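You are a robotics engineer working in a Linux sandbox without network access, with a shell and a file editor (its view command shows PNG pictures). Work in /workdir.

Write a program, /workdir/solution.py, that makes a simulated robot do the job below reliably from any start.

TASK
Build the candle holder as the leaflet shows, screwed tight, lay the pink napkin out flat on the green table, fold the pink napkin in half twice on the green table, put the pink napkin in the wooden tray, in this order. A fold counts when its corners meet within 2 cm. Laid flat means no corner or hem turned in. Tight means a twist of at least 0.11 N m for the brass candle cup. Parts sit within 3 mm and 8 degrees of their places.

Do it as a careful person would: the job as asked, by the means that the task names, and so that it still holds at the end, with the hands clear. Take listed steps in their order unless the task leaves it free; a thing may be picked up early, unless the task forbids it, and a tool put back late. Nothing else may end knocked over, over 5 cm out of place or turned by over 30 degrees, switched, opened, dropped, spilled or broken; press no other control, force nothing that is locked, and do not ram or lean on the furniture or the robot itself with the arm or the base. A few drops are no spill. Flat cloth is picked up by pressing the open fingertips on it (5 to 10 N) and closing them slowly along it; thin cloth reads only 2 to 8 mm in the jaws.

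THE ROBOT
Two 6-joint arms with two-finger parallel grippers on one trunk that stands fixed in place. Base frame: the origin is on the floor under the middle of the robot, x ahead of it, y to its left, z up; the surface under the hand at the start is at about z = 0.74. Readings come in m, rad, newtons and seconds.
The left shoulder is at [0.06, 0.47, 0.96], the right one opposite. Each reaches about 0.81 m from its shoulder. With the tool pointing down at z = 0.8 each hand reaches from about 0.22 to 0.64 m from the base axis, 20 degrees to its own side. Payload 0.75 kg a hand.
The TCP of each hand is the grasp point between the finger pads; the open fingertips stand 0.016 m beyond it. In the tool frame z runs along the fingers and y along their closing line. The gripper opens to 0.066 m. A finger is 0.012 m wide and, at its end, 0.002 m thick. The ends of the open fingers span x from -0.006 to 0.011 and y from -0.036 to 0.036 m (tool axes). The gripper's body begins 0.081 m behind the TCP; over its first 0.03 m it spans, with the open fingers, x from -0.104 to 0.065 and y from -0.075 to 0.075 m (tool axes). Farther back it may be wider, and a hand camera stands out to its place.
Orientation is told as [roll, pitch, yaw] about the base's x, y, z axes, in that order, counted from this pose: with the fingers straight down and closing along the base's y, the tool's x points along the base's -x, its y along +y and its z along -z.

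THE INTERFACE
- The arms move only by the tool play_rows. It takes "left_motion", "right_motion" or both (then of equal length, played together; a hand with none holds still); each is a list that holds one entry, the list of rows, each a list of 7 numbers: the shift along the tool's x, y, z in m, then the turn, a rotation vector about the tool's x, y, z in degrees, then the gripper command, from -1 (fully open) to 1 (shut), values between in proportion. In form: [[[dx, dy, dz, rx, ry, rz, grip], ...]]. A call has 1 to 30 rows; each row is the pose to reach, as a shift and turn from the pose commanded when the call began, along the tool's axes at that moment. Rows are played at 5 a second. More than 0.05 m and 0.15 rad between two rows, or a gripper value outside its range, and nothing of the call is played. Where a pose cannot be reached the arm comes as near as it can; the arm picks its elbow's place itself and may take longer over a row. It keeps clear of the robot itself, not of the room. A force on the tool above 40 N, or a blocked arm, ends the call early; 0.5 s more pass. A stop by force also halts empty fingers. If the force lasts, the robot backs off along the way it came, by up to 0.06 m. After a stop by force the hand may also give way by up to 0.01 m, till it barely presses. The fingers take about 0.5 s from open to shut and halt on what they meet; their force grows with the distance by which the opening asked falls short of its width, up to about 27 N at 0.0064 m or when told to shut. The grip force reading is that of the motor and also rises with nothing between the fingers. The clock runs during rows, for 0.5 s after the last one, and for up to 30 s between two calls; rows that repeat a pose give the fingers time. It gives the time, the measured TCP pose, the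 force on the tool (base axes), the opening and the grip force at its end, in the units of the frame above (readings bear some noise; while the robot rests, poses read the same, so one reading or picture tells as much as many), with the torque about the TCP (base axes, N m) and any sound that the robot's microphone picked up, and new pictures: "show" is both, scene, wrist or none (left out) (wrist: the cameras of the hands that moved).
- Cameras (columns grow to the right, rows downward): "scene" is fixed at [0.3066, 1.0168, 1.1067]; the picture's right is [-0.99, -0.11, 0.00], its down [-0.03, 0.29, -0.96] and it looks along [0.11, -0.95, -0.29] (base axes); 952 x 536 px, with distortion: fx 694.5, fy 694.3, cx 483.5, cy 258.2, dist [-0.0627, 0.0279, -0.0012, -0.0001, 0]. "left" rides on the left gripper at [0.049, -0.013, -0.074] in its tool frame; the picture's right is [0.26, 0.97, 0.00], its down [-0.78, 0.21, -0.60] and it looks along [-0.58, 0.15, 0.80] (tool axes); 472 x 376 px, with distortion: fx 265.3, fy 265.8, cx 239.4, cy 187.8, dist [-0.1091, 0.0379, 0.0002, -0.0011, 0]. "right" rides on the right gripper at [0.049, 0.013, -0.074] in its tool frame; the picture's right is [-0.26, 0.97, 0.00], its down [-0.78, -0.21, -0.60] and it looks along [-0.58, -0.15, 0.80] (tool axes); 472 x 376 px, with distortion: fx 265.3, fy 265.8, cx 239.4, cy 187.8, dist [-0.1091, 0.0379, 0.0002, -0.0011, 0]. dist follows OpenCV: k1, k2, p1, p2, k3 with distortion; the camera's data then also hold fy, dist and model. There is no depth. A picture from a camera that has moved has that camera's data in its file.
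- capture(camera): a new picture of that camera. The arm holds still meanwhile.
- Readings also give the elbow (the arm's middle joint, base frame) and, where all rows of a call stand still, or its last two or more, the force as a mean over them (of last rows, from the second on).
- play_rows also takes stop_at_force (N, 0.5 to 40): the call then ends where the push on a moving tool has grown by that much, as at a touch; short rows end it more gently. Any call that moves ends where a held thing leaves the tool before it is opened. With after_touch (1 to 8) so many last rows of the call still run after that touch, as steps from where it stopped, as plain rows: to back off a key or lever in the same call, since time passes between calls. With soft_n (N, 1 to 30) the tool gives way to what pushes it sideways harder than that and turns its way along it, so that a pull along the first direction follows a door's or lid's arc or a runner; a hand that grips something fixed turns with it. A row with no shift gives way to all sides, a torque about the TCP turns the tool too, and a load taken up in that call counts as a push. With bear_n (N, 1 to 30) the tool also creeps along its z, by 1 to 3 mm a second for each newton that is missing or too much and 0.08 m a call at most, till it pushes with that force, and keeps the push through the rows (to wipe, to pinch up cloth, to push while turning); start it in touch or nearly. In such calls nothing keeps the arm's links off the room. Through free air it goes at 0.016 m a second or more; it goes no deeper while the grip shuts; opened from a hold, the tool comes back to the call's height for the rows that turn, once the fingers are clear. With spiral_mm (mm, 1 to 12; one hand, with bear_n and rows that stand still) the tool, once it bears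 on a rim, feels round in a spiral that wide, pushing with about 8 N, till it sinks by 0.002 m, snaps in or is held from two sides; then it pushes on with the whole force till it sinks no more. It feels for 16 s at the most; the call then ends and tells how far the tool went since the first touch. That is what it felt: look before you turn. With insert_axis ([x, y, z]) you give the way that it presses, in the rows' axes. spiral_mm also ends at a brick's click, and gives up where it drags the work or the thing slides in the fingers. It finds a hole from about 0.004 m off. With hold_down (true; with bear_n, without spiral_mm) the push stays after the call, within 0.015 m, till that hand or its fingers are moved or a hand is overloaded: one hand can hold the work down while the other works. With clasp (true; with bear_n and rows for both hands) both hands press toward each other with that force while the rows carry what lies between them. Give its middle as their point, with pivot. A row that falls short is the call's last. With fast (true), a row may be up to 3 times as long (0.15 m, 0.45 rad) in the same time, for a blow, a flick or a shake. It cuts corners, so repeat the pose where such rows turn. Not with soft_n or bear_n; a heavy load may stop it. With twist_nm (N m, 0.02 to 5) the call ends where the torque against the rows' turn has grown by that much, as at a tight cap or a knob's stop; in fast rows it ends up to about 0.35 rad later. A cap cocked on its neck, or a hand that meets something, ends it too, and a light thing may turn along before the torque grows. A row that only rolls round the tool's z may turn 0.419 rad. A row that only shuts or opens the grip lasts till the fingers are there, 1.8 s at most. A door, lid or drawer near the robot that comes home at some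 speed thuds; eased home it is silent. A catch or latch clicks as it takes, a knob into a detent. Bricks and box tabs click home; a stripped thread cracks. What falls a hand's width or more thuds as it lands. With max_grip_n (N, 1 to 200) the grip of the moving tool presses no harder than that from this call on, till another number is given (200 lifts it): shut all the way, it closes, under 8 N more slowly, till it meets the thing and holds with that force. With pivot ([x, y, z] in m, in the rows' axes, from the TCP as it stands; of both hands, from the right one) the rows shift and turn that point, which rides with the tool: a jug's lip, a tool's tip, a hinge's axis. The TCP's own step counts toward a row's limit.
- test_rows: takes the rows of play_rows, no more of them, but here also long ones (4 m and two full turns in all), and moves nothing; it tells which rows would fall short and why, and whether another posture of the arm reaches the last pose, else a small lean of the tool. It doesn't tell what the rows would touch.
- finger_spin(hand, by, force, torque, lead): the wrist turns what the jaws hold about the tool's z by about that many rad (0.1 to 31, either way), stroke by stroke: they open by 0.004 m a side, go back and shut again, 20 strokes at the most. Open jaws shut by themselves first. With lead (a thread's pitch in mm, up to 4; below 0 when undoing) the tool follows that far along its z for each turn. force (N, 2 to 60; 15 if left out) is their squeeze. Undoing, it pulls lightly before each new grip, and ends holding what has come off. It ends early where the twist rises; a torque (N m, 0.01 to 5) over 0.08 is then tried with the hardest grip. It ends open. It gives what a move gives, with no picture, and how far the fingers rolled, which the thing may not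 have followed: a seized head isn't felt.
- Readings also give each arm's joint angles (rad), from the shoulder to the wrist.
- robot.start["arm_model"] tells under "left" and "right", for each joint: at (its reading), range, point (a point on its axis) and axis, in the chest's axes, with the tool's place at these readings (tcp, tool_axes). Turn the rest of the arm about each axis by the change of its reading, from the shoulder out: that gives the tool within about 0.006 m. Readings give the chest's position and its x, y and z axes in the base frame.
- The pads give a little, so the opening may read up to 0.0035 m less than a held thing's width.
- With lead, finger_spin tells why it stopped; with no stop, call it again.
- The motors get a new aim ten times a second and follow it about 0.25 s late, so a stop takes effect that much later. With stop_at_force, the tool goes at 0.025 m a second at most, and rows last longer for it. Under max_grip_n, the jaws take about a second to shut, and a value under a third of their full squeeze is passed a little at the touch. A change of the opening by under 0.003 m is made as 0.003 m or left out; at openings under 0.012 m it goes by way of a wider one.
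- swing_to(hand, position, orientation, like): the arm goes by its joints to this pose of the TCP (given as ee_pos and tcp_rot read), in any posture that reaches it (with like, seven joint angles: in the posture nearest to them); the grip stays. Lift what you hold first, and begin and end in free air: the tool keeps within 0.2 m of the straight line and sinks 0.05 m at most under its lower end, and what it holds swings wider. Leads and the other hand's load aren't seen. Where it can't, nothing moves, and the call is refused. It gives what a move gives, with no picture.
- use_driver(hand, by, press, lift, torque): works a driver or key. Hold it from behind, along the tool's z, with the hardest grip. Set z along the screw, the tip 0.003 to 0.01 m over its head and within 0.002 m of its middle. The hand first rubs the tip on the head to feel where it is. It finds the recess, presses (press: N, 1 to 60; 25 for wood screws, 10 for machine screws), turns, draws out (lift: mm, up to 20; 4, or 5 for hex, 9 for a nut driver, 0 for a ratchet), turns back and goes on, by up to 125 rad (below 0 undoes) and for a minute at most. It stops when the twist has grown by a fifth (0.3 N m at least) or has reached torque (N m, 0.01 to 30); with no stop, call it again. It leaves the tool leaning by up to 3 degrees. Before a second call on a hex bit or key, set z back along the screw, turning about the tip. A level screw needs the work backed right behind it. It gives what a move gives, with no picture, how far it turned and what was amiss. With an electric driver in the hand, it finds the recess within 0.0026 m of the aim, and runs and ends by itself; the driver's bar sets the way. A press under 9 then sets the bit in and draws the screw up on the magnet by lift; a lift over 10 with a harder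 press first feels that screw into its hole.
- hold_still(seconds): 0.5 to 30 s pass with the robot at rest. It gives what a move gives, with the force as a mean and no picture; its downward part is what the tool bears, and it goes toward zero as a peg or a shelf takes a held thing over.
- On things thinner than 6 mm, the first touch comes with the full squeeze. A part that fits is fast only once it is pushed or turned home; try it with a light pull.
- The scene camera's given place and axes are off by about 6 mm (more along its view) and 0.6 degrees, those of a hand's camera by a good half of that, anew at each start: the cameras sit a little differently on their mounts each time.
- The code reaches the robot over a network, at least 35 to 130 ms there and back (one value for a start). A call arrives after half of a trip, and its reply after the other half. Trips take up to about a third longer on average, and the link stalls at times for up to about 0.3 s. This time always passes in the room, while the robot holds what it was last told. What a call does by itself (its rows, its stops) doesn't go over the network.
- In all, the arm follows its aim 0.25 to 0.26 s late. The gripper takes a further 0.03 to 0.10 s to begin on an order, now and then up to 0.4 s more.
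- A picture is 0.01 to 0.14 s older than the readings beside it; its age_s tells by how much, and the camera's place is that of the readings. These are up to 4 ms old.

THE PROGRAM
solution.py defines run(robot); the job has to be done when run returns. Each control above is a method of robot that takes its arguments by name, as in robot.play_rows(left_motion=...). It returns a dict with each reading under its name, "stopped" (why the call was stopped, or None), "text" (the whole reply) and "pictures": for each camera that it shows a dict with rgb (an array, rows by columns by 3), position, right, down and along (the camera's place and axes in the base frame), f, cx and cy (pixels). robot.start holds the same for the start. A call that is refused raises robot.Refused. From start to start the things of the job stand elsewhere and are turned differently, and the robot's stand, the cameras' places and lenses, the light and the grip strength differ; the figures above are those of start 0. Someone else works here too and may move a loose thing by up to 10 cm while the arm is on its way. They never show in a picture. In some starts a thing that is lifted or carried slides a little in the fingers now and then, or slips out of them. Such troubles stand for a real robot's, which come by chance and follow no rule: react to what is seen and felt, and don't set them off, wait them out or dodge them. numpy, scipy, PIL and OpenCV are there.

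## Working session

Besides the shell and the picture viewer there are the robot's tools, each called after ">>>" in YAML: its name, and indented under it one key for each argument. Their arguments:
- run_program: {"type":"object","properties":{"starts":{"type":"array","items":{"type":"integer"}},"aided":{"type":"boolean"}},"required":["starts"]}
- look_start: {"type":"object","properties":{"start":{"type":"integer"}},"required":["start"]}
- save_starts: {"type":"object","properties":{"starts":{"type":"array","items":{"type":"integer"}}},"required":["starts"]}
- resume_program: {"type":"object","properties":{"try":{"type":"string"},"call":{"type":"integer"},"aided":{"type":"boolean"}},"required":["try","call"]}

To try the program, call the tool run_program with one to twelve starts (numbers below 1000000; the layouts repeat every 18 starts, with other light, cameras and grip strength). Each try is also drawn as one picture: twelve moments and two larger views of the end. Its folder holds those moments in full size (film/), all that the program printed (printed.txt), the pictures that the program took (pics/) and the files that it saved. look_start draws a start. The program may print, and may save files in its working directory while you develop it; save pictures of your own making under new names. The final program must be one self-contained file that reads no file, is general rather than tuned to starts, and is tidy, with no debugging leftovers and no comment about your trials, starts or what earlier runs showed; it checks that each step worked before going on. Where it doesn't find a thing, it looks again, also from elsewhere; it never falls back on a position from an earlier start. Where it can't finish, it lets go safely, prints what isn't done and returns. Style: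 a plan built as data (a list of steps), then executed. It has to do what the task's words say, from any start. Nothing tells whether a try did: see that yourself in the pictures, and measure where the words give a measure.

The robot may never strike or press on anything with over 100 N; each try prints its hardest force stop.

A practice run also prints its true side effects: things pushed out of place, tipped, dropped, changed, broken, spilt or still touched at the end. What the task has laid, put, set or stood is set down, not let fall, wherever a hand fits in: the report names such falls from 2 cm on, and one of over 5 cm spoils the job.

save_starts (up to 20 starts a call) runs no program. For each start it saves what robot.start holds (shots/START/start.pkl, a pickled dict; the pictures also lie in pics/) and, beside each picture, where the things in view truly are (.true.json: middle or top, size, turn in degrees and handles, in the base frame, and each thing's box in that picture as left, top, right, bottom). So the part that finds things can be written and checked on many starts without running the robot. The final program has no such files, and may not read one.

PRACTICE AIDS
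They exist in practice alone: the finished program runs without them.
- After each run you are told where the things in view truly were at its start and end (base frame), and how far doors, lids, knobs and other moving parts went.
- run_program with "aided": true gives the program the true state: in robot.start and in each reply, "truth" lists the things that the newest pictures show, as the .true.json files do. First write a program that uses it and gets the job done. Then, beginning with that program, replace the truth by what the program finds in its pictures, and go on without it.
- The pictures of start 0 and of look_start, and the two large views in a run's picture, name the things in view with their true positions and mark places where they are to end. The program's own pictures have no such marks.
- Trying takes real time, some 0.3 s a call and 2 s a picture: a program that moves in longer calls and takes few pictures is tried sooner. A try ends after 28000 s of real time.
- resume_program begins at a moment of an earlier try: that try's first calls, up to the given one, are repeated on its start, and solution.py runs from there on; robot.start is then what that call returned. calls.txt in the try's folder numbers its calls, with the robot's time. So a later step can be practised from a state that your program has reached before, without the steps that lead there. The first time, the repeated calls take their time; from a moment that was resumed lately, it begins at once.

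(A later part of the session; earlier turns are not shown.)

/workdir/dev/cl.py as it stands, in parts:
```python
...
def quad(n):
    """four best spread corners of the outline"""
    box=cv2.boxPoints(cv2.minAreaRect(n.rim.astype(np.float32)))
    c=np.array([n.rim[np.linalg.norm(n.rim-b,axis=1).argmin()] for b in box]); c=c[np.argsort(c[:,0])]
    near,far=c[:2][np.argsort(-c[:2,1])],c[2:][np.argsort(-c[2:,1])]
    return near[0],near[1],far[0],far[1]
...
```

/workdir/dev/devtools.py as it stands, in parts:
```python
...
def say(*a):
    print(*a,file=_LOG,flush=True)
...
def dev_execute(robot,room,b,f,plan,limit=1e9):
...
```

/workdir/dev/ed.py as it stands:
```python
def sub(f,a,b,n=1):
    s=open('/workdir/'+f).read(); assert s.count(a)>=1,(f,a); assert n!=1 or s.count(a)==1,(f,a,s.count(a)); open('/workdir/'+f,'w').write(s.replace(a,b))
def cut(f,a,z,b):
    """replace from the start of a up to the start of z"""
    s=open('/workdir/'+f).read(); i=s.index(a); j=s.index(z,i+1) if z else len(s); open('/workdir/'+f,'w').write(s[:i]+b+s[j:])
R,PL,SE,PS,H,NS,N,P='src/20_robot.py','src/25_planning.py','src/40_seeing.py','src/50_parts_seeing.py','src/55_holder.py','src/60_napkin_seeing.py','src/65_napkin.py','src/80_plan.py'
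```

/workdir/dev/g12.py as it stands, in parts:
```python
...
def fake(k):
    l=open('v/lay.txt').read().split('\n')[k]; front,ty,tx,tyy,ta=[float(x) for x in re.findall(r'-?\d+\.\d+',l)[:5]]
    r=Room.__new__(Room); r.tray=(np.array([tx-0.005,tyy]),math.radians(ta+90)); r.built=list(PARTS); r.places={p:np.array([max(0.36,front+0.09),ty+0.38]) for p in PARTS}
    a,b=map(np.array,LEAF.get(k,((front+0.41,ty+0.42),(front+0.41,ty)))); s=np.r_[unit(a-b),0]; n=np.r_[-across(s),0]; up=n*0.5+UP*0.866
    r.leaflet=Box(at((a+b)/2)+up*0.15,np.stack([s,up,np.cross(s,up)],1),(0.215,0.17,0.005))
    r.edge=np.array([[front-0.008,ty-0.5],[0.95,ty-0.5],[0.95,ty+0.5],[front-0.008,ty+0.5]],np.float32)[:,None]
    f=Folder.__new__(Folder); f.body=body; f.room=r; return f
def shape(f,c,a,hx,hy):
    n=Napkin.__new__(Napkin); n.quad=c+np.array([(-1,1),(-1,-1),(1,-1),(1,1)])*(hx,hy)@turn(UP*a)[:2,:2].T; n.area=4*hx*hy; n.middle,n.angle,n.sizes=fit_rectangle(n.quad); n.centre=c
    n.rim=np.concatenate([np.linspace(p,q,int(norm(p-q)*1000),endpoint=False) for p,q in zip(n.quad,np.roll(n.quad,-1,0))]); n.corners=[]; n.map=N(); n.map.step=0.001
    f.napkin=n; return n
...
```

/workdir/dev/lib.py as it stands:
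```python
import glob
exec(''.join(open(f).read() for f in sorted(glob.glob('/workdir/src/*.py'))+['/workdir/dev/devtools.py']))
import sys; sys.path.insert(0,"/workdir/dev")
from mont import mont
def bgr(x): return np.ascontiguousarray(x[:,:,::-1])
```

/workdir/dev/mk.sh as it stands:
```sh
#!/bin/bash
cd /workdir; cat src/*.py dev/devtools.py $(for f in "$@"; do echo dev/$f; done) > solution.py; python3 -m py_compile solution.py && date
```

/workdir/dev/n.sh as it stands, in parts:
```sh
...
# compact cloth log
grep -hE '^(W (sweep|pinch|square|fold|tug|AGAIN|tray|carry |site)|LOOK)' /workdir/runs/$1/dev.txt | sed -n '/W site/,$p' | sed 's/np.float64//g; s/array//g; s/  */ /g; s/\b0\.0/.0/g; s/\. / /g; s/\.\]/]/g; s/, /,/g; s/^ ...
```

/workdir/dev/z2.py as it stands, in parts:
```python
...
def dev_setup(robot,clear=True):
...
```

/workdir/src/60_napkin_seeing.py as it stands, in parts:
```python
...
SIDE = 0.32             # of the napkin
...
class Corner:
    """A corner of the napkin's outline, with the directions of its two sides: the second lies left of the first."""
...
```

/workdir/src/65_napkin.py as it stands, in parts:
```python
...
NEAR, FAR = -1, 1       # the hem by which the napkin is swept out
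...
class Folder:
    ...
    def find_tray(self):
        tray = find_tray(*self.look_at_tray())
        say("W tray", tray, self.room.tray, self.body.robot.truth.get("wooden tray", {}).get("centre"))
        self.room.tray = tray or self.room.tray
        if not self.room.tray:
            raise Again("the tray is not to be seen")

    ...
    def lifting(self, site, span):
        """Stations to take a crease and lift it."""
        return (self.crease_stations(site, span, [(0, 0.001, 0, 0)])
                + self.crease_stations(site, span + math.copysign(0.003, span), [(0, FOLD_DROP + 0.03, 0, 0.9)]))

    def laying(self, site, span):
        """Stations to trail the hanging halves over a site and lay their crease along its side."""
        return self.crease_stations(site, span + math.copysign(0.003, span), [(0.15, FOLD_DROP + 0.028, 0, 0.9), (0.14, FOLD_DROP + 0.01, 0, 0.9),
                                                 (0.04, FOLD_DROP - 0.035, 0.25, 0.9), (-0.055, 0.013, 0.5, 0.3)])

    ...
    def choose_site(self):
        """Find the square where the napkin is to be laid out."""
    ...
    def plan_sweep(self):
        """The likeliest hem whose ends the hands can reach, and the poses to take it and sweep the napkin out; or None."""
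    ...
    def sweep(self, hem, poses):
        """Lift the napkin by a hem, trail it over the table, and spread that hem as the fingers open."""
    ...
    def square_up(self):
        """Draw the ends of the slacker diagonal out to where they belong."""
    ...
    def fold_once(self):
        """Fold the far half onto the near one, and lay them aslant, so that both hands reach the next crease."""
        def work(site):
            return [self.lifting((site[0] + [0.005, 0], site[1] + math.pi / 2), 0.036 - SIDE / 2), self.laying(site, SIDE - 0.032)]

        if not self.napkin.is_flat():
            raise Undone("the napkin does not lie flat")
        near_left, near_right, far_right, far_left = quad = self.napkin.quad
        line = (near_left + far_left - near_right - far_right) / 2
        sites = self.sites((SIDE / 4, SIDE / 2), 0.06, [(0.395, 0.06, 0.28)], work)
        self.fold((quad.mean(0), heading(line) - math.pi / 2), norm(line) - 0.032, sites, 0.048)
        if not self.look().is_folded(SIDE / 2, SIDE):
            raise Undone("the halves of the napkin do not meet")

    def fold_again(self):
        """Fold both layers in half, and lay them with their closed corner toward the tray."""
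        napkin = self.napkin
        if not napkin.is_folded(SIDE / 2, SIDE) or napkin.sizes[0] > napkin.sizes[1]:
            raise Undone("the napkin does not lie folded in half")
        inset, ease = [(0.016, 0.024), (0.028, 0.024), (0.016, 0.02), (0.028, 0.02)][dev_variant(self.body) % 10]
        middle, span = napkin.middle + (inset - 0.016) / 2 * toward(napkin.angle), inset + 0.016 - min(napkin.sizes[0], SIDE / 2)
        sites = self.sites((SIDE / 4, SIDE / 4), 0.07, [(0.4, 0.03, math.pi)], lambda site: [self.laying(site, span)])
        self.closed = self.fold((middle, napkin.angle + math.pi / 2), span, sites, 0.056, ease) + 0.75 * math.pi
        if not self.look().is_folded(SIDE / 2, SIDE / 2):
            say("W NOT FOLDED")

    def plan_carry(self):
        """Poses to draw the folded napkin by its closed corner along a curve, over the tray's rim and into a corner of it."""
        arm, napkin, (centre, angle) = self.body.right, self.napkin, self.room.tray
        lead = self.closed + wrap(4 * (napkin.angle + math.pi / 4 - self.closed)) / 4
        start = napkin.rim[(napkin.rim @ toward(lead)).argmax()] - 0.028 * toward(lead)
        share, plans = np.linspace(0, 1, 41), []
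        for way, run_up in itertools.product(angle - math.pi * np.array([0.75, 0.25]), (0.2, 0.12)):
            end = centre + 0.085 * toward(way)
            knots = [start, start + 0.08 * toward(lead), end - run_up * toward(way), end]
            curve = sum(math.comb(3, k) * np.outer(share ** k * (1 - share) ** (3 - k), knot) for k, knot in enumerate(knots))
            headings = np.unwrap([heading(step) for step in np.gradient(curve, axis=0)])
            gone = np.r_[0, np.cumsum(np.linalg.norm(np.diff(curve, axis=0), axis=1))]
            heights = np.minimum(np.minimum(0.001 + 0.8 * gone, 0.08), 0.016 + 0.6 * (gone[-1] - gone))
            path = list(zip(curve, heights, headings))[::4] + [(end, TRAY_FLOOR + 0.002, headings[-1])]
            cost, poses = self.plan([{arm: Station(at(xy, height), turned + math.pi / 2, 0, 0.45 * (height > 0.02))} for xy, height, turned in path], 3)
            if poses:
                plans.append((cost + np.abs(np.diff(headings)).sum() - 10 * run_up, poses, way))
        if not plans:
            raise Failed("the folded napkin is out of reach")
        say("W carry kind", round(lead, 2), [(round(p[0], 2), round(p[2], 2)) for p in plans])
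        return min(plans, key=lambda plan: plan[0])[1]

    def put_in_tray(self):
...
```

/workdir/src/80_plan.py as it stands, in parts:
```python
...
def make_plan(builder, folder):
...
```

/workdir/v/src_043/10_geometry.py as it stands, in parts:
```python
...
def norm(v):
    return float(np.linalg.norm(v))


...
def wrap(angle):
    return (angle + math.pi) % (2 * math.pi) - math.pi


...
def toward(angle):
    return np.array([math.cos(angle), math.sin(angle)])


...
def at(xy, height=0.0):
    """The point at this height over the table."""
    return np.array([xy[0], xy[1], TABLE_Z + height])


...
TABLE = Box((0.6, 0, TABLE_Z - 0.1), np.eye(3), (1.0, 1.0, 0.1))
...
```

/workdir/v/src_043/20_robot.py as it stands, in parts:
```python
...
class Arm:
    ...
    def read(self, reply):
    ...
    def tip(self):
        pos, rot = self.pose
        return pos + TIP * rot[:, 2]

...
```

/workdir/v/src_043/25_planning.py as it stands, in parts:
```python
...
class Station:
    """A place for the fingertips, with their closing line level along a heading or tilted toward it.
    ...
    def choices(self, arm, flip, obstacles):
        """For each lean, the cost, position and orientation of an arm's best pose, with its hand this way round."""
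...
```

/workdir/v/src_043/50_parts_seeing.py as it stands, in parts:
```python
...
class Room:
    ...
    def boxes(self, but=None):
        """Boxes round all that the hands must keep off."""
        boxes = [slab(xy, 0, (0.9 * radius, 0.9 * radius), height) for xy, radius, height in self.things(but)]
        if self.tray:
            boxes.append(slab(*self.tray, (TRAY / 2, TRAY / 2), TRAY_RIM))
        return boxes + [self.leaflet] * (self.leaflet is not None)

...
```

```bash
cd /workdir; cat > dev/g14.py <<'E'
exec(open('/workdir/dev/g12.py').read().split('for k in map(int')[0])
for k in map(int,sys.argv[1:]):
    f=fake(k); shape(f,np.array([0.4,0.03]),0,0.08,0.08); f.closed=1.75*math.pi
    P=f.plan
    def plan(st,s=0.3):
        r=P(st,s)
        arm=body.right
        for flip in (1,-1):
            print(k,flip,bool(r[1]),*[('%.1f'%c.min() if np.isfinite(c.min()) else '-') for c in [q[arm].choices(arm,flip,[TABLE]+f.room.boxes())[0] for q in st]],st[-1][arm].tip[:2],[round(q[arm].closing-1.57,1) for q in st][::3])
        return r
    f.plan=plan
    try: f.plan_carry()
    except Failed: pass
E
python3 dev/g14.py 0 1 10 | sed 's/np.float64//g'
```

```text
0 1 False - 0.1 0.0 0.0 0.0 0.0 0.0 0.0 0.0 0.0 0.0 0.0 [ 0.3434 -0.4671] [(-0.8), (-1.6), (-1.9), (-2.2)]
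0 -1 False - 0.1 0.1 0.2 0.2 0.2 0.2 0.2 0.2 0.1 0.1 0.1 [ 0.3434 -0.4671] [(-0.8), (-1.6), (-1.9), (-2.2)]
0 1 False - 0.0 0.0 0.0 0.0 0.0 0.0 0.0 0.0 0.0 0.0 0.0 [ 0.3434 -0.4671] [(-0.9), (-1.7), (-1.9), (-2.1)]
0 -1 False - 0.1 0.2 0.2 0.2 0.2 0.2 0.2 0.1 0.1 0.1 0.1 [ 0.3434 -0.4671] [(-0.9), (-1.7), (-1.9), (-2.1)]
0 1 False - 0.0 0.0 0.0 0.0 0.0 0.0 0.0 0.1 0.1 0.2 0.2 [ 0.4631 -0.4566] [(-0.9), (-1.9), (-1.8), (-1.0)]
0 -1 False - 0.2 0.2 0.2 0.2 0.2 0.2 0.1 0.1 0.0 0.0 0.0 [ 0.4631 -0.4566] [(-0.9), (-1.9), (-1.8), (-1.0)]
0 1 False - 0.0 0.0 0.0 0.0 0.0 0.0 0.0 0.1 0.1 0.2 0.2 [ 0.4631 -0.4566] [(-0.9), (-1.7), (-1.7), (-1.2)]
0 -1 False - 0.1 0.2 0.2 0.2 0.2 0.1 0.1 0.1 0.0 0.0 0.0 [ 0.4631 -0.4566] [(-0.9), (-1.7), (-1.7), (-1.2)]
1 1 False - 0.1 0.0 0.0 0.0 0.0 0.0 0.0 0.0 0.0 0.0 0.0 [ 0.414  -0.3912] [(-0.8), (-1.3), (-1.7), (-2.2)]
1 -1 False - 0.1 0.1 0.1 0.1 0.1 0.2 0.2 0.2 0.2 0.2 0.2 [ 0.414  -0.3912] [(-0.8), (-1.3), (-1.7), (-2.2)]
1 1 False - 0.1 0.0 0.0 0.0 0.0 0.0 0.0 0.0 0.0 0.0 0.0 [ 0.414  -0.3912] [(-0.8), (-1.5), (-1.8), (-2.1)]
1 -1 False - 0.1 0.1 0.1 0.1 0.2 0.2 0.2 0.2 0.2 0.2 0.2 [ 0.414  -0.3912] [(-0.8), (-1.5), (-1.8), (-2.1)]
1 1 False - 0.0 0.0 0.0 0.0 0.0 0.0 0.0 0.1 0.1 0.1 0.1 [ 0.5342 -0.387 ] [(-0.8), (-1.7), (-1.6), (-1.0)]
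1 -1 False - 0.1 0.2 0.2 0.2 0.2 0.1 0.1 0.1 0.0 0.0 0.0 [ 0.5342 -0.387 ] [(-0.8), (-1.7), (-1.6), (-1.0)]
1 1 False - 0.1 0.0 0.0 0.0 0.0 0.0 0.1 0.1 0.1 0.1 0.1 [ 0.5342 -0.387 ] [(-0.8), (-1.5), (-1.5), (-1.1)]
1 -1 False - 0.1 0.1 0.1 0.1 0.1 0.1 0.1 0.1 0.1 0.0 0.0 [ 0.5342 -0.387 ] [(-0.8), (-1.5), (-1.5), (-1.1)]
10 1 False - 0.1 0.1 0.1 0.1 0.1 0.0 0.0 0.0 0.0 0.0 0.0 [ 0.4907 -0.4313] [(-0.8), (-1.1), (-1.5), (-2.3)]
10 -1 False - 0.1 0.1 0.1 0.1 0.1 0.1 0.1 0.1 0.2 0.2 0.2 [ 0.4907 -0.4313] [(-0.8), (-1.1), (-1.5), (-2.3)]
10 1 False - 0.1 0.0 0.0 0.0 0.0 0.0 0.0 0.0 0.0 0.0 0.0 [ 0.4907 -0.4313] [(-0.8), (-1.3), (-1.5), (-2.1)]
10 -1 False - 0.1 0.1 0.1 0.1 0.1 0.1 0.1 0.1 0.2 0.2 0.2 [ 0.4907 -0.4313] [(-0.8), (-1.3), (-1.5), (-2.1)]
10 1 False - 0.1 0.0 0.0 0.0 0.0 0.1 0.1 0.1 0.1 0.1 0.1 [ 0.6083 -0.4563] [(-0.8), (-1.3), (-1.3), (-1.1)]
10 -1 False - 0.1 0.1 0.1 0.1 0.1 0.1 0.1 0.1 0.0 0.0 0.0 [ 0.6083 -0.4563] [(-0.8), (-1.3), (-1.3), (-1.1)]
10 1 False - 0.1 0.0 0.0 0.0 0.1 0.1 0.1 0.1 0.1 0.1 0.1 [ 0.6083 -0.4563] [(-0.8), (-1.3), (-1.3), (-1.2)]
10 -1 False - 0.1 0.1 0.1 0.1 0.1 0.1 0.1 0.1 0.0 0.0 0.0 [ 0.6083 -0.4563] [(-0.8), (-1.3), (-1.3), (-1.2)]
```

```bash
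cd /workdir; cat > dev/g13.py <<'E'
exec(open('/workdir/dev/g12.py').read().split('for k in map(int')[0])
f=fake(int(sys.argv[1])); span=-0.128; start=(np.array([0.4,0.07]),0.25+math.pi/2)
ys=np.arange(-0.08,0.05,0.02)
for a in (-0.6,-0.4,-0.2,0.0,0.2):
    print('angle',a,'y:',ys.round(2))
    for x in np.arange(0.37,0.46,0.015):
        o=[]
        for y in ys:
            site=(np.array([x,y]),math.pi+a)
            midway = (start[0] + site[0] + 0.15 * toward(site[1])) / 2, start[1] + wrap(site[1] - start[1]) / 2
            c,p=f.plan(f.lifting(start, span) + f.lifting(midway, span)[1:] + f.laying(site, span), 60)
            lead=site[1]+0.75*math.pi
            c2,p2=f.plan([{body.right:Station(at(site[0]+0.085*toward(lead)+[0.008,0.008],0.001),lead+math.pi/2)}])
            o.append((f'{c:4.1f}' if p else '  - ')+('*' if p2 else ' '))
        print(f'  {x:.3f}',*o)
E
python3 dev/g13.py 10
```

```text
angle -0.6 y: [-0.08 -0.06 -0.04 -0.02  0.    0.02  0.04]
  0.370   - *   - *   - *   - *   - *   - *   - *
  0.385   - *   - *   - *   - *   - *   - *   - *
  0.400   - *   - *   - *   - *   - *   - *   - *
  0.415   - *   - *   - *   - *   - *   - *   - *
  0.430   - *   - *   - *   - *   - *   - *   - *
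  0.445   - *   - *   - *   - *   - *   - *   - *
  0.460   - *   - *   - *   - *   - *   - *   - *
angle -0.4 y: [-0.08 -0.06 -0.04 -0.02  0.    0.02  0.04]
  0.370   - *   - *   - *  0.8*  0.5*  0.3*  0.3*
  0.385   - *   - *   - *   - *  0.8*  0.5*  0.3*
  0.400   - *   - *   - *   - *   - *  0.7*  0.5*
  0.415   - *   - *   - *   - *   - *   - *   - *
  0.430   - *   - *   - *   - *   - *   - *   - *
  0.445   - *   - *   - *   - *   - *   - *   - *
  0.460   - *   - *   - *   - *   - *   - *   -  
angle -0.2 y: [-0.08 -0.06 -0.04 -0.02  0.    0.02  0.04]
  0.370  0.8*  0.7*  0.4*  0.3*  0.3*  0.3*  0.3*
  0.385   - *  0.8*  0.5*  0.4*  0.3*  0.3*  0.3*
  0.400   - *   - *  0.8*  0.5*  0.4*  0.3*  0.3*
  0.415   - *   - *   - *  0.8*  0.5*  0.4*  0.3 
  0.430   - *   - *   - *   - *  0.8*  0.5   0.4 
  0.445   - *   - *   - *   - *   -    0.8   0.6 
  0.460   - *   - *   - *   -     -     -     -  
angle 0.0 y: [-0.08 -0.06 -0.04 -0.02  0.    0.02  0.04]
  0.370  0.5*  0.4*  0.4*  0.4*  0.4*  0.3*  0.3 
  0.385  0.6*  0.5*  0.4*  0.4*  0.4*  0.4*  0.3 
  0.400  0.7*  0.6*  0.5*  0.4*  0.4*  0.4   0.4 
  0.415  0.7*  0.6*  0.6*  0.5*  0.4   0.4   0.4 
  0.430  0.8*  0.7*  0.6*  0.5   0.5   0.4   0.4 
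  0.445   - *  0.8*  0.7*  0.6   0.5   0.6   0.6 
  0.460   - *   - *  0.8   0.7   0.7   0.8   0.8 
angle 0.2 y: [-0.08 -0.06 -0.04 -0.02  0.    0.02  0.04]
  0.370  0.4*  0.4*  0.4*  0.4*  0.4*  0.4   0.4 
  0.385  0.4*  0.4*  0.4*  0.4*  0.4*  0.4   0.5 
  0.400  0.5*  0.4*  0.4*  0.4*  0.4   0.5   0.6 
  0.415  0.5*  0.4*  0.4*  0.4*  0.5   0.6   0.8 
  0.430  0.6*  0.5*  0.4*  0.5   0.6   0.8    -  
  0.445  0.7*  0.6*  0.6*  0.6    -     -     -  
  0.460  0.7*  0.7*  0.9    -     -     -     -  
```

```bash
cd /workdir; cat > /tmp/e1.py <<'E'
exec(open('/workdir/dev/ed.py').read())
sub(N,'''            return [self.lifting((site[0] + [0.005, 0], site[1] + math.pi / 2), 0.036 - SIDE / 2), self.laying(site, SIDE - 0.032)]
''','''            return ([self.lifting((site[0] + [0.008, stray], site[1] + math.pi / 2), 0.044 - SIDE / 2) for stray in (-0.014, 0.014)]
                    + [self.laying(site, SIDE - 0.032)])
''')
sub(N,"[(0.395, 0.06, 0.28)]","[(0.395, 0.07, 0.28)]")
sub(N,'''        """Fold both layers in half, and lay them with their closed corner toward the tray."""
''','''        """Fold both layers in half, and lay them with their closed corner toward the tray, in reach of the right hand."""
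        def work(site):
            lead = site[1] + 0.75 * math.pi
            return [[{self.body.right: Station(at(site[0] + 0.085 * toward(lead) + 0.008, 0.001), lead + math.pi / 2)}], self.laying(site, span)]

''')
sub(N,"[(0.4, 0.03, math.pi)], lambda site: [self.laying(site, span)])","[(0.39, 0, math.pi - 0.2)], work)")
sub(N,'''        for way, run_up in itertools.product(angle - math.pi * np.array([0.75, 0.25]), (0.2, 0.12)):
            end = centre + 0.085 * toward(way)
            knots = [start, start + 0.08 * toward(lead), end - run_up * toward(way), end]
''','''        for way, swing in itertools.product(angle - math.pi * np.array([0.75, 0.25]), (0, -0.4, 0.4, -0.8, 0.8)):
            end = centre + 0.085 * toward(way)
            knots = [start, start + 0.08 * toward(lead), end - 0.2 * toward(way), end]
''')
sub(N,'''            cost, poses = self.plan([{arm: Station(at(xy, height), turned + math.pi / 2, 0, 0.45 * (height > 0.02))} for xy, height, turned in path], 3)
            if poses:
                plans.append((cost + np.abs(np.diff(headings)).sum() - 10 * run_up, poses, way))
''','''            cost, poses = self.plan([{arm: Station(at(xy, height), turned + swing + math.pi / 2, 0, 0.45 * (height > 0.02))} for xy, height, turned in path], 3)
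            if poses:
                plans.append((cost + np.abs(np.diff(headings)).sum() + 2 * abs(swing), poses, way))
''')
sub(N,"[(round(p[0], 2), round(p[2], 2)) for p in plans])","[(round(float(p[0]), 2), round(float(p[2]), 2)) for p in sorted(plans, key=lambda p: p[0])[:2]])")
E
python3 /tmp/e1.py;  (python3 dev/g12.py 0 1 2 3 4 5 6 7 8 > /tmp/a.txt 2>&1 & python3 dev/g12.py 9 10 11 12 13 14 15 16 17 > /tmp/b.txt 2>&1; wait); cat /tmp/a.txt /tmp/b.txt | sed 's/np.float64//g'
```

```text
0 site [0.41 0.  ] 0.0 | f1 [0.38 0.07] 0.18 [0.0, 0.0] 10 | f2 [0.39 0.  ] 2.94 [0.0, 0.0] carry (5.3, [(1.26, -2.27), (2.01, -0.7)]) f2 [0.39 0.  ] 2.94 [0.0, 0.0] 26
1 site [0.46 0.  ] 0.0 | f1 [0.4  0.07] 0.08 [0.0, 0.0] 11 | f2 [0.39 0.02] 2.94 [0.0, 0.0] carry (5.3, [(1.35, -2.32), (1.51, -0.75)]) f2 [0.39 0.02] 3.04 [0.0, 0.0] 26
2 site [0.41 0.  ] 0.0 | f1 [0.38 0.07] 0.18 [0.0, 0.0] 9 | f2 [0.39 0.  ] 2.94 [0.0, 0.0] carry (5.3, [(1.36, -2.36), (2.15, -2.36)]) f2 [0.39 0.  ] 2.94 [0.0, 0.0] 20
3 site [0.46 0.  ] 0.0 | f1 [0.4  0.07] 0.08 [0.0, 0.0] 8 | f2 [0.39 0.02] 2.94 [0.0, 0.0] carry (5.3, [(1.5, -0.98), (1.54, -2.55)]) f2 [0.39 0.02] 3.04 [0.0, 0.0] 18
4 site [0.41 0.06] 0.0 | f1 [0.38 0.07] 0.18 [0.0, 0.0] 7 | f2 [0.39 0.  ] 2.94 [0.0, 0.0] carry (5.3, [(0.67, -1.03), (1.44, -1.03)]) f2 [0.39 0.  ] 2.94 [0.0, 0.0] 20
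5 site [0.45 0.02] 0.0 | f1 [0.4  0.07] 0.08 [0.0, 0.0] 9 | f2 [0.39 0.02] 2.94 [0.0, 0.0] carry (5.3, [(0.72, -0.77), (1.49, -0.77)]) f2 [0.39 0.02] 3.04 [0.0, 0.0] 23
6 site [ 0.4  -0.03] 0.2 | f1 [0.38 0.07] 0.18 [0.0, 0.0] 9 | f2 [0.38 0.  ] 2.94 [0.0, 0.0] carry (5.3, [(1.38, -2.37), (1.65, -0.8)]) f2 [0.39 0.  ] 2.94 [0.0, 0.0] 23
7 site [0.45 0.03] 0.0 | f1 [0.4  0.07] 0.08 [0.0, 0.0] 10 | f2 [0.39 0.02] 2.94 [0.0, 0.0] carry (5.3, [(1.47, -2.44), (1.66, -0.87)]) f2 [0.39 0.02] 3.04 [0.0, 0.0] 20
8 site [0.41 0.  ] 0.0 | f1 [0.4  0.04] 0.08 [0.0, 0.0] 9 | f2 [0.39 0.02] 3.04 [0.0, 0.0] carry (5.4, [(1.42, -2.34), (1.74, -0.77)]) FAILED napkin lies out  18
9 site [0.45 0.  ] 0.0 | f1 [0.4  0.07] 0.08 [0.0, 0.0] 10 | f2 [0.39 0.02] 2.94 [0.0, 0.0] carry (5.3, [(0.97, -0.75), (1.38, -2.32)]) f2 [0.39 0.02] 3.04 [0.0, 0.0] 19
10 site [0.5 0. ] 0.0 | f1 [0.43 0.05] 0.08 [0.0, 0.0] 6 | f2 [ 0.42 -0.02] 3.14 [0.3, 0.1] carry (5.5, [(1.02, -0.99), (1.78, -2.57)]) f2 [ 0.42 -0.02] 3.14 [0.4, 0.2] 17
11 site [0.41 0.  ] 0.0 | f1 [0.38 0.07] 0.18 [0.0, 0.0] 6 | f2 [0.39 0.  ] 2.94 [0.0, 0.0] carry (5.3, [(1.3, -2.29), (1.97, -0.72)]) f2 [0.39 0.  ] 2.94 [0.0, 0.0] 15
12 site [0.42 0.08] 0.1 | f1 [0.38 0.09] 0.18 [0.0, 0.0] 8 | f2 [0.38 0.02] 2.94 [0.0, 0.0] carry (5.3, [(1.3, -2.11), (1.89, -0.54)]) f2 [0.38 0.02] 2.94 [0.0, 0.0] 16
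13 site [0.41 0.1 ] 0.0 | f1 [0.38 0.1 ] 0.18 [0.0, 0.0] 8 | f2 [0.39 0.03] 2.94 [0.0, 0.0] carry (5.3, [(0.61, -0.91), (1.38, -0.91)]) f2 [0.39 0.03] 2.94 [0.0, 0.0] 16
14 site [0.46 0.05] 0.0 | f1 [0.4  0.07] 0.08 [0.0, 0.0] 8 | f2 [0.39 0.02] 2.94 [0.0, 0.0] carry (5.3, [(1.25, -0.72), (1.5, -2.29)]) f2 [0.39 0.02] 2.94 [0.1, 0.1] 17
15 site [0.46 0.03] 0.0 | f1 [0.4  0.07] 0.08 [0.0, 0.0] 7 | f2 [0.39 0.02] 2.94 [0.0, 0.0] carry (5.3, [(1.17, -0.75), (1.47, -2.32)]) f2 [0.39 0.02] 3.04 [0.0, 0.0] 19
16 site [0.46 0.  ] 0.0 | f1 [0.4  0.07] 0.08 [0.0, 0.0] 11 | f2 [0.39 0.02] 2.94 [0.0, 0.0] carry (5.3, [(1.42, -2.43), (1.82, -0.86)]) f2 [0.39 0.02] 3.04 [0.0, 0.0] 26
17 site [0.4 0. ] 0.0 | f1 [0.38 0.07] 0.18 [0.0, 0.0] 8 | f2 [0.39 0.  ] 2.94 [0.0, 0.0] carry (5.3, [(1.32, -2.32), (2.11, -2.32)]) f2 [0.39 0.  ] 2.94 [0.0, 0.0] 20
```

```bash
cd /workdir; cat dev/z0.py; cat dev/fake.py; cat > dev/z3.py <<'E'
VARIANTS=dict(zip([4,22,11,29,15,33,0,1,3,8,10,17],[0,11,2,13,10,1,12,3,0,10,11,2]))
def run(robot):
    robot,body,room,b,f=dev_setup(robot)
    plan=make_plan(b,f)[9:]
    dev_execute(robot,room,b,f,plan,1450)
E
```

```text
def run(robot):
    robot=Recorder(robot); body=Body(robot); dev_cal(robot,body)
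    views,spots=dev_survey(os.environ['RUN']); room=Room(views,spots); f=Folder(body,room,views); b=Builder(body,room)
    say('W napkin',f.napkin.centre,f.napkin.area/SIDE**2,room.tray)
    body.move({arm:[park_pose(arm)] for arm in body.arms})
    VARIANTS[int(dev_key(robot))]=int(os.environ.get('VAR',0)); dev_clear(body,room,b); f.uncover(); room.built=list(PARTS); room.places={p:np.array([0.4,room.tray[0][1]+0.72]) for p in PARTS}
    f.choose_site(); f.look(); p=f.plan_sweep(NEAR); say('W',bool(p)); f.sweep(p); f.look()
    def shape(c,a,hx,hy):
        n=Napkin.__new__(Napkin); n.quad=c+np.array([(-1,1),(-1,-1),(1,-1),(1,1)])*(hx,hy)@turn(UP*a)[:2,:2].T; n.area=4*hx*hy; n.middle,n.angle,n.sizes=fit_rectangle(n.quad); n.centre=c
        n.rim=np.concatenate([np.linspace(p,q,int(norm(p-q)*1000),endpoint=False) for p,q in zip(n.quad,np.roll(n.quad,-1,0))]); n.corners=[]; n.map=Map.__new__(Map); n.map.step=0.001
        f.napkin=n; return n
    shape(*f.site,0.15,0.155); f.sweep(f.plan_sweep(FAR)); f.look(); shape(*f.site,0.15,0.155); f.square_up(); f.look(); shape(*f.site,0.16,0.16)
    look=f.look; pf=f.plan_fold; S=[]
    def plan_fold(start,span,height,sites):
        s=next(sites); S.append(s); return pf(start,span,height,[s])
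    f.plan_fold=plan_fold; f.look=lambda:(look(),shape(*S[-1],0.08,0.16))[1]; f.fold_once()
    f.raise_ridge(); f.look=lambda:(look(),shape(*S[-1],0.08,0.08))[1]; f.fold_again(); f.find_tray()
    try: f.put_in_tray()
    except Again as e: say('W',e)
    import resource; say('W mem',resource.getrusage(0).ru_maxrss/1000)
"""Dry run: python3 fake.py RUN  -> runs solution.py's run() on a kinematic robot over a flat picture of that run's table."""
import sys, os, shutil
run=sys.argv[1]; key=run.split('_start')[1]
d=f'/workdir/v/fake_start{key}'; shutil.rmtree(d,ignore_errors=True); os.makedirs(d); os.chdir(d)
if os.environ.get('QUIET'): open('.link','w')
exec(open('/workdir/solution.py').read().replace("def run(robot)","def run_(robot)"))
Lg,B0,V0=logged_views('/workdir/runs/'+run); load_cal(B0,key,V0)
wv=[v for v in V0 if v.arm]
sel=[v for v in wv if str(v.n) in sys.argv[2].split(',')] if len(sys.argv)>2 else wv[-2:]
TOP=Map(sel,(0.45,0.1),0.55); TINT=np.where(TOP.known[...,None],TOP.tint,0).astype(np.float32)
class Fake:
    class Refused(Exception): pass
    def __init__(s):
        s.start=Lg[0][2]; s.b=Body(Replay(s.start)); load_cal(s.b,key); s.r=dict(s.start); s.t=0
        s.cmd={a:a.chain(a.q+a.sag(a.q))[2:] for a in s.b.arms}; s.v0={a:[v for v in wv if v.cam==a.name][0] for a in s.b.arms}
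        s.truth=sel[-1].truth; s.slack={a:np.zeros(6) for a in s.b.arms}; s.qc={a:a.q+a.sag(a.q) for a in s.b.arms}
    def put(s,a,pos,rot,grip):
        qc=a.solve(pos,rot,s.qc[a]); p,r=a.chain(qc)[2:]
        if norm(p-pos)>0.003: print('!!! short',a.name,pos,norm(p-pos))
        if (qc<a.limits[:,0]).any() or (qc>a.limits[:,1]).any(): print('!!! limit',a.name,qc)
        if pos[2]<0.9 and (pos[0]<0.215 or hand_box((pos+UP*0.012,rot)).gap(STAND)<-0.02): print('!!! stand',a.name,pos)
        s.slack[a]=np.clip(s.slack[a]+qc-s.qc[a],-1.2*a.STICK,1.2*a.STICK); s.qc[a]=qc
        q=qc-a.sag(qc)-s.slack[a]; p,r=a.chain(q)[2:]
        low=a.chain(q+a.offsets); low=(low[2]+TIP*low[3][:,2])[2]-TABLE_Z
        if low<0: q=a.solve(p-UP*low,r,q); p,r=a.chain(q)[2:]
        m=r@DOWN.T; j=np.array(s.r[a.name+'_joint angles'],float); j[a.JOINTS]=q
        s.r.update({a.name+'_ee_pos':list(p.round(4)),a.name+'_tcp_rot':[math.atan2(m[2,1],m[2,2]),-math.asin(m[2,0]),math.atan2(m[1,0],m[0,0])],a.name+'_joint angles':list(j),a.name+'_width':round(max((1-grip)/2*OPENING,0.002),4)})
        a.read(s.r)
    def reply(s,**kw):
        return {**s.r,'t':s.t,'stopped':None,'text':'','pictures':{},'truth':list(s.truth.values()),**kw}
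    def play_rows(s,**kw):
        M={a:np.array(kw[a.name+'_motion'][0]) for a in s.b.arms if a.name+'_motion' in kw}; n=len(next(iter(M.values())))
        assert 1<=n<=30 and all(len(m)==n for m in M.values())
        for a,m in M.items():
            dd=np.diff(np.r_[np.zeros((1,7)),m],axis=0)
            if np.linalg.norm(dd[:,:3],axis=1).max()>0.05 or (np.linalg.norm(np.radians(dd[:,3:6]),axis=1).max()>0.15 and np.abs(m[:,:5]).max()>0): print('!!! REFUSED',np.linalg.norm(dd[:,:3],axis=1).max(),np.linalg.norm(np.radians(dd[:,3:6]),axis=1).max())
        c0=dict(s.cmd); worst=9
        for k in range(n):
            for a,m in M.items():
                s.cmd[a]=(c0[a][0]+c0[a][1]@m[k,:3],c0[a][1]@turn(np.radians(m[k,3:6]))); s.put(a,*s.cmd[a],m[k,6])
            worst=min(worst,hand_box(s.b.left.pose).gap(hand_box(s.b.right.pose)))
        if worst<0.005: print('!!! hands gap',worst)
        if 'bear_n' in kw:
            for a,m in M.items():
                s.cmd[a]=(s.cmd[a][0]-UP*min(0.08,a.tip[2]-TABLE_Z+0.008),s.cmd[a][1]); s.put(a,*s.cmd[a],m[-1,6])
        s.t+=0.5+0.2*n
        return s.reply()
    def hold_still(s,seconds): s.t+=seconds; return s.reply()
    def capture(s,camera):
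        p=dict([v for v in V0 if v.cam==camera][0].raw)
        if camera!='scene':
            a=s.b.left if camera=='left' else s.b.right; v=s.v0[a]; tcp,tool=v.joints[2:]; pos,rot=a.chain(a.q)[2:]; T=rot@tool.T
            p['position']=pos+T@(v.told[0]-tcp); p['right'],p['down'],p['along']=(T@v.told[1]).T
            w=View(p,a); g=w.ground(np.stack(np.meshgrid(np.arange(w.size[0]),np.arange(w.size[1])),-1).astype(float))
            px=((g[...,:2]-TOP.origin)/TOP.step).astype(np.float32); t=cv2.remap(TINT,px[...,1],px[...,0],cv2.INTER_LINEAR)+a.table
            gg=t[...,2]-(t[...,0]+t[...,1])/3; im=np.clip(np.exp(np.dstack([gg+t[...,0],gg,gg+t[...,1]]))-4,0,255).astype(np.uint8); im[finger_mask(w,0)]=30; p['rgb']=im
        return s.reply(pictures={camera:p})
run_(Fake())
```

```bash
cd /workdir; cat > /tmp/e1.py <<'E'
exec(open('/workdir/dev/ed.py').read())
cut('dev/z0.py',"    f.choose_site(); f.look()","    def shape(","    f.choose_site(); f.look(); p=f.plan_sweep(); say('W',bool(p)); f.sweep(*p); f.look()\n")
cut('dev/z0.py',"        f.napkin=n; return n","    import resource",'''        n.is_flat=lambda:True; f.napkin=n; return n
    shape(*f.site,0.15,0.155); f.sweep(*f.plan_sweep()); f.look()
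    for ks in ((0,3),(1,2)):
        n=shape(*f.site,0.16,0.16); n.corners=[Corner(n.quad[k],0,0,int(np.linalg.norm(n.rim-n.quad[k],axis=1).argmin())) for k in ks]
        for c in n.corners: c.score=0.8
        f.swept=[FAR]; f.sweep(*f.plan_sweep()); f.look()
    shape(*f.site,0.15,0.155); f.square_up(); f.look(); shape(*f.site,0.16,0.16)
    look=f.look; pf=f.fold; S=[]
    def fold(start,span,sites,*a):
        s=next(sites); S.append(s); return pf(start,span,[s],*a)
    f.fold=fold; f.look=lambda:(look(),shape(*S[-1],0.08,0.16))[1]; f.fold_once()
    f.look=lambda:(look(),shape(*S[-1],0.08,0.08))[1]; f.fold_again(); f.find_tray()
    try: f.put_in_tray()
    except Again as e: say('W',e)
''')
E
python3 /tmp/e1.py; dev/mk.sh z2.py z0.py; RUN=038_start11 VAR=11 python3 dev/fake.py 038_start11 2,3,5,6,8,9,17,19,21,22 2>&1| grep -E '!!!|Error|^W|File' | grep -v 'W carried' | cut -c1-220
```

```text
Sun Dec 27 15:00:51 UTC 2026
W napkin [0.3821 0.034 ] 0.31572265624999996 (array([ 0.4204, -0.3524]), 0.067009194347056)
W cleared {'birch foot': [0.44, 0.36], 'leaf collar': [0.3, 0.37], 'berry ring': [0.38, 0.21], 'drip dish': [0.56, 0.25], 'candle cup': [0.57, 0.15], 'candle': [0.3, 0.46]}
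W site (array([0.412, 0.   ]), 0.0)
W sweep -1 281 0.6 0.05 3.54 [0.302 0.106] [ 0.3083 -0.0187]
W True
W pinch [0, -1] [0.002, 0.002] [0.002, 0.002]
!!! hands gap -0.004807917252011275
W sweep 1 308 0 0.0 3.3 [0.552 0.13 ] [ 0.552 -0.118]
W pinch [0, -1] [0.002, 0.002] [0.002, 0.002]
W sweep -1 319 0 -1.57 5.06 [0.5419 0.15  ] [0.2821 0.15  ]
W pinch [0, -1] [0.002, 0.002] [0.002, 0.002]
W sweep -1 319 0 1.57 5.06 [ 0.2821 -0.15  ] [ 0.5419 -0.15  ]
W pinch [0, -1] [0.002, 0.002] [0.002, 0.002]
W square 1 0.2 (array([0.412, 0.   ]), 0.0)
W down [array([-0.,  0., -1.]), array([-2., -1., -2.])] [array([ 1., -0., -0.]), array([ 0., -0., -1.])]
W slid [array([-1.,  1., -1.]), array([-3., -1., -2.])] [array([ 1., -0., -0.]), array([ 0., -0., -1.])]
W fold (array([0.412, 0.   ]), 0.0) (array([0.395, 0.07 ]), 0.28) 0.288 [[0.1, 0.1, 0.1, 0.1, 0.1, 0.1, 0.1], [-0.1, -0.1, -0.1, -0.1, -0.1, -0.1, -0.1]]
W line left [0. 0.]
W line right [-0.  0.]
W pinch [0, -1] [0.002, 0.002] [0.002, 0.002]
W fold (array([0.4008, 0.0717]), 1.8507962901158654) (array([0.39, 0.  ]), 2.941592653589793) -0.116 [[0.3, 0.3, 0.3, 0.3, 0.3, 0.3, 0.3], [-0.4, -0.4, -0.4, -0.4, -0.4, -0.4, -0.4]]
W line left [-0.0028  0.0096]
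W line right [-0.  0.]
W pinch [0, -1] [0.002, 0.002] [0.002, 0.002]
W tray (array([ 0.4135, -0.3334]), -0.0) (array([ 0.4204, -0.3524]), 0.067009194347056) [0.422, -0.355, 0.754]
W carry kind 5.3 [(1.37, -2.36), (1.97, -0.79)]
W pinch [-1] [0.002] [0.002]
W the napkin is not in view
W mem 799.004
```

```bash
cd /workdir; dev/mk.sh z2.py z3.py; ls dev/cal
```

```text
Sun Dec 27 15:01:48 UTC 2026
0.pkl
1.pkl
10.pkl
11.pkl
12.pkl
13.pkl
15.pkl
16.pkl
17.pkl
2.pkl
22.pkl
29.pkl
3.pkl
33.pkl
4.pkl
40.pkl
47.pkl
51.pkl
58.pkl
6.pkl
65.pkl
69.pkl
8.pkl
room11.pkl
room15.pkl
room22.pkl
room29.pkl
room33.pkl
room4.pkl
room40.pkl
room47.pkl
room51.pkl
room58.pkl
room65.pkl
room69.pkl
spots1.pk
spots12.pk
spots2.pk
spots3.pk
spots4.pk
spots6.pk
spots8.pk
```

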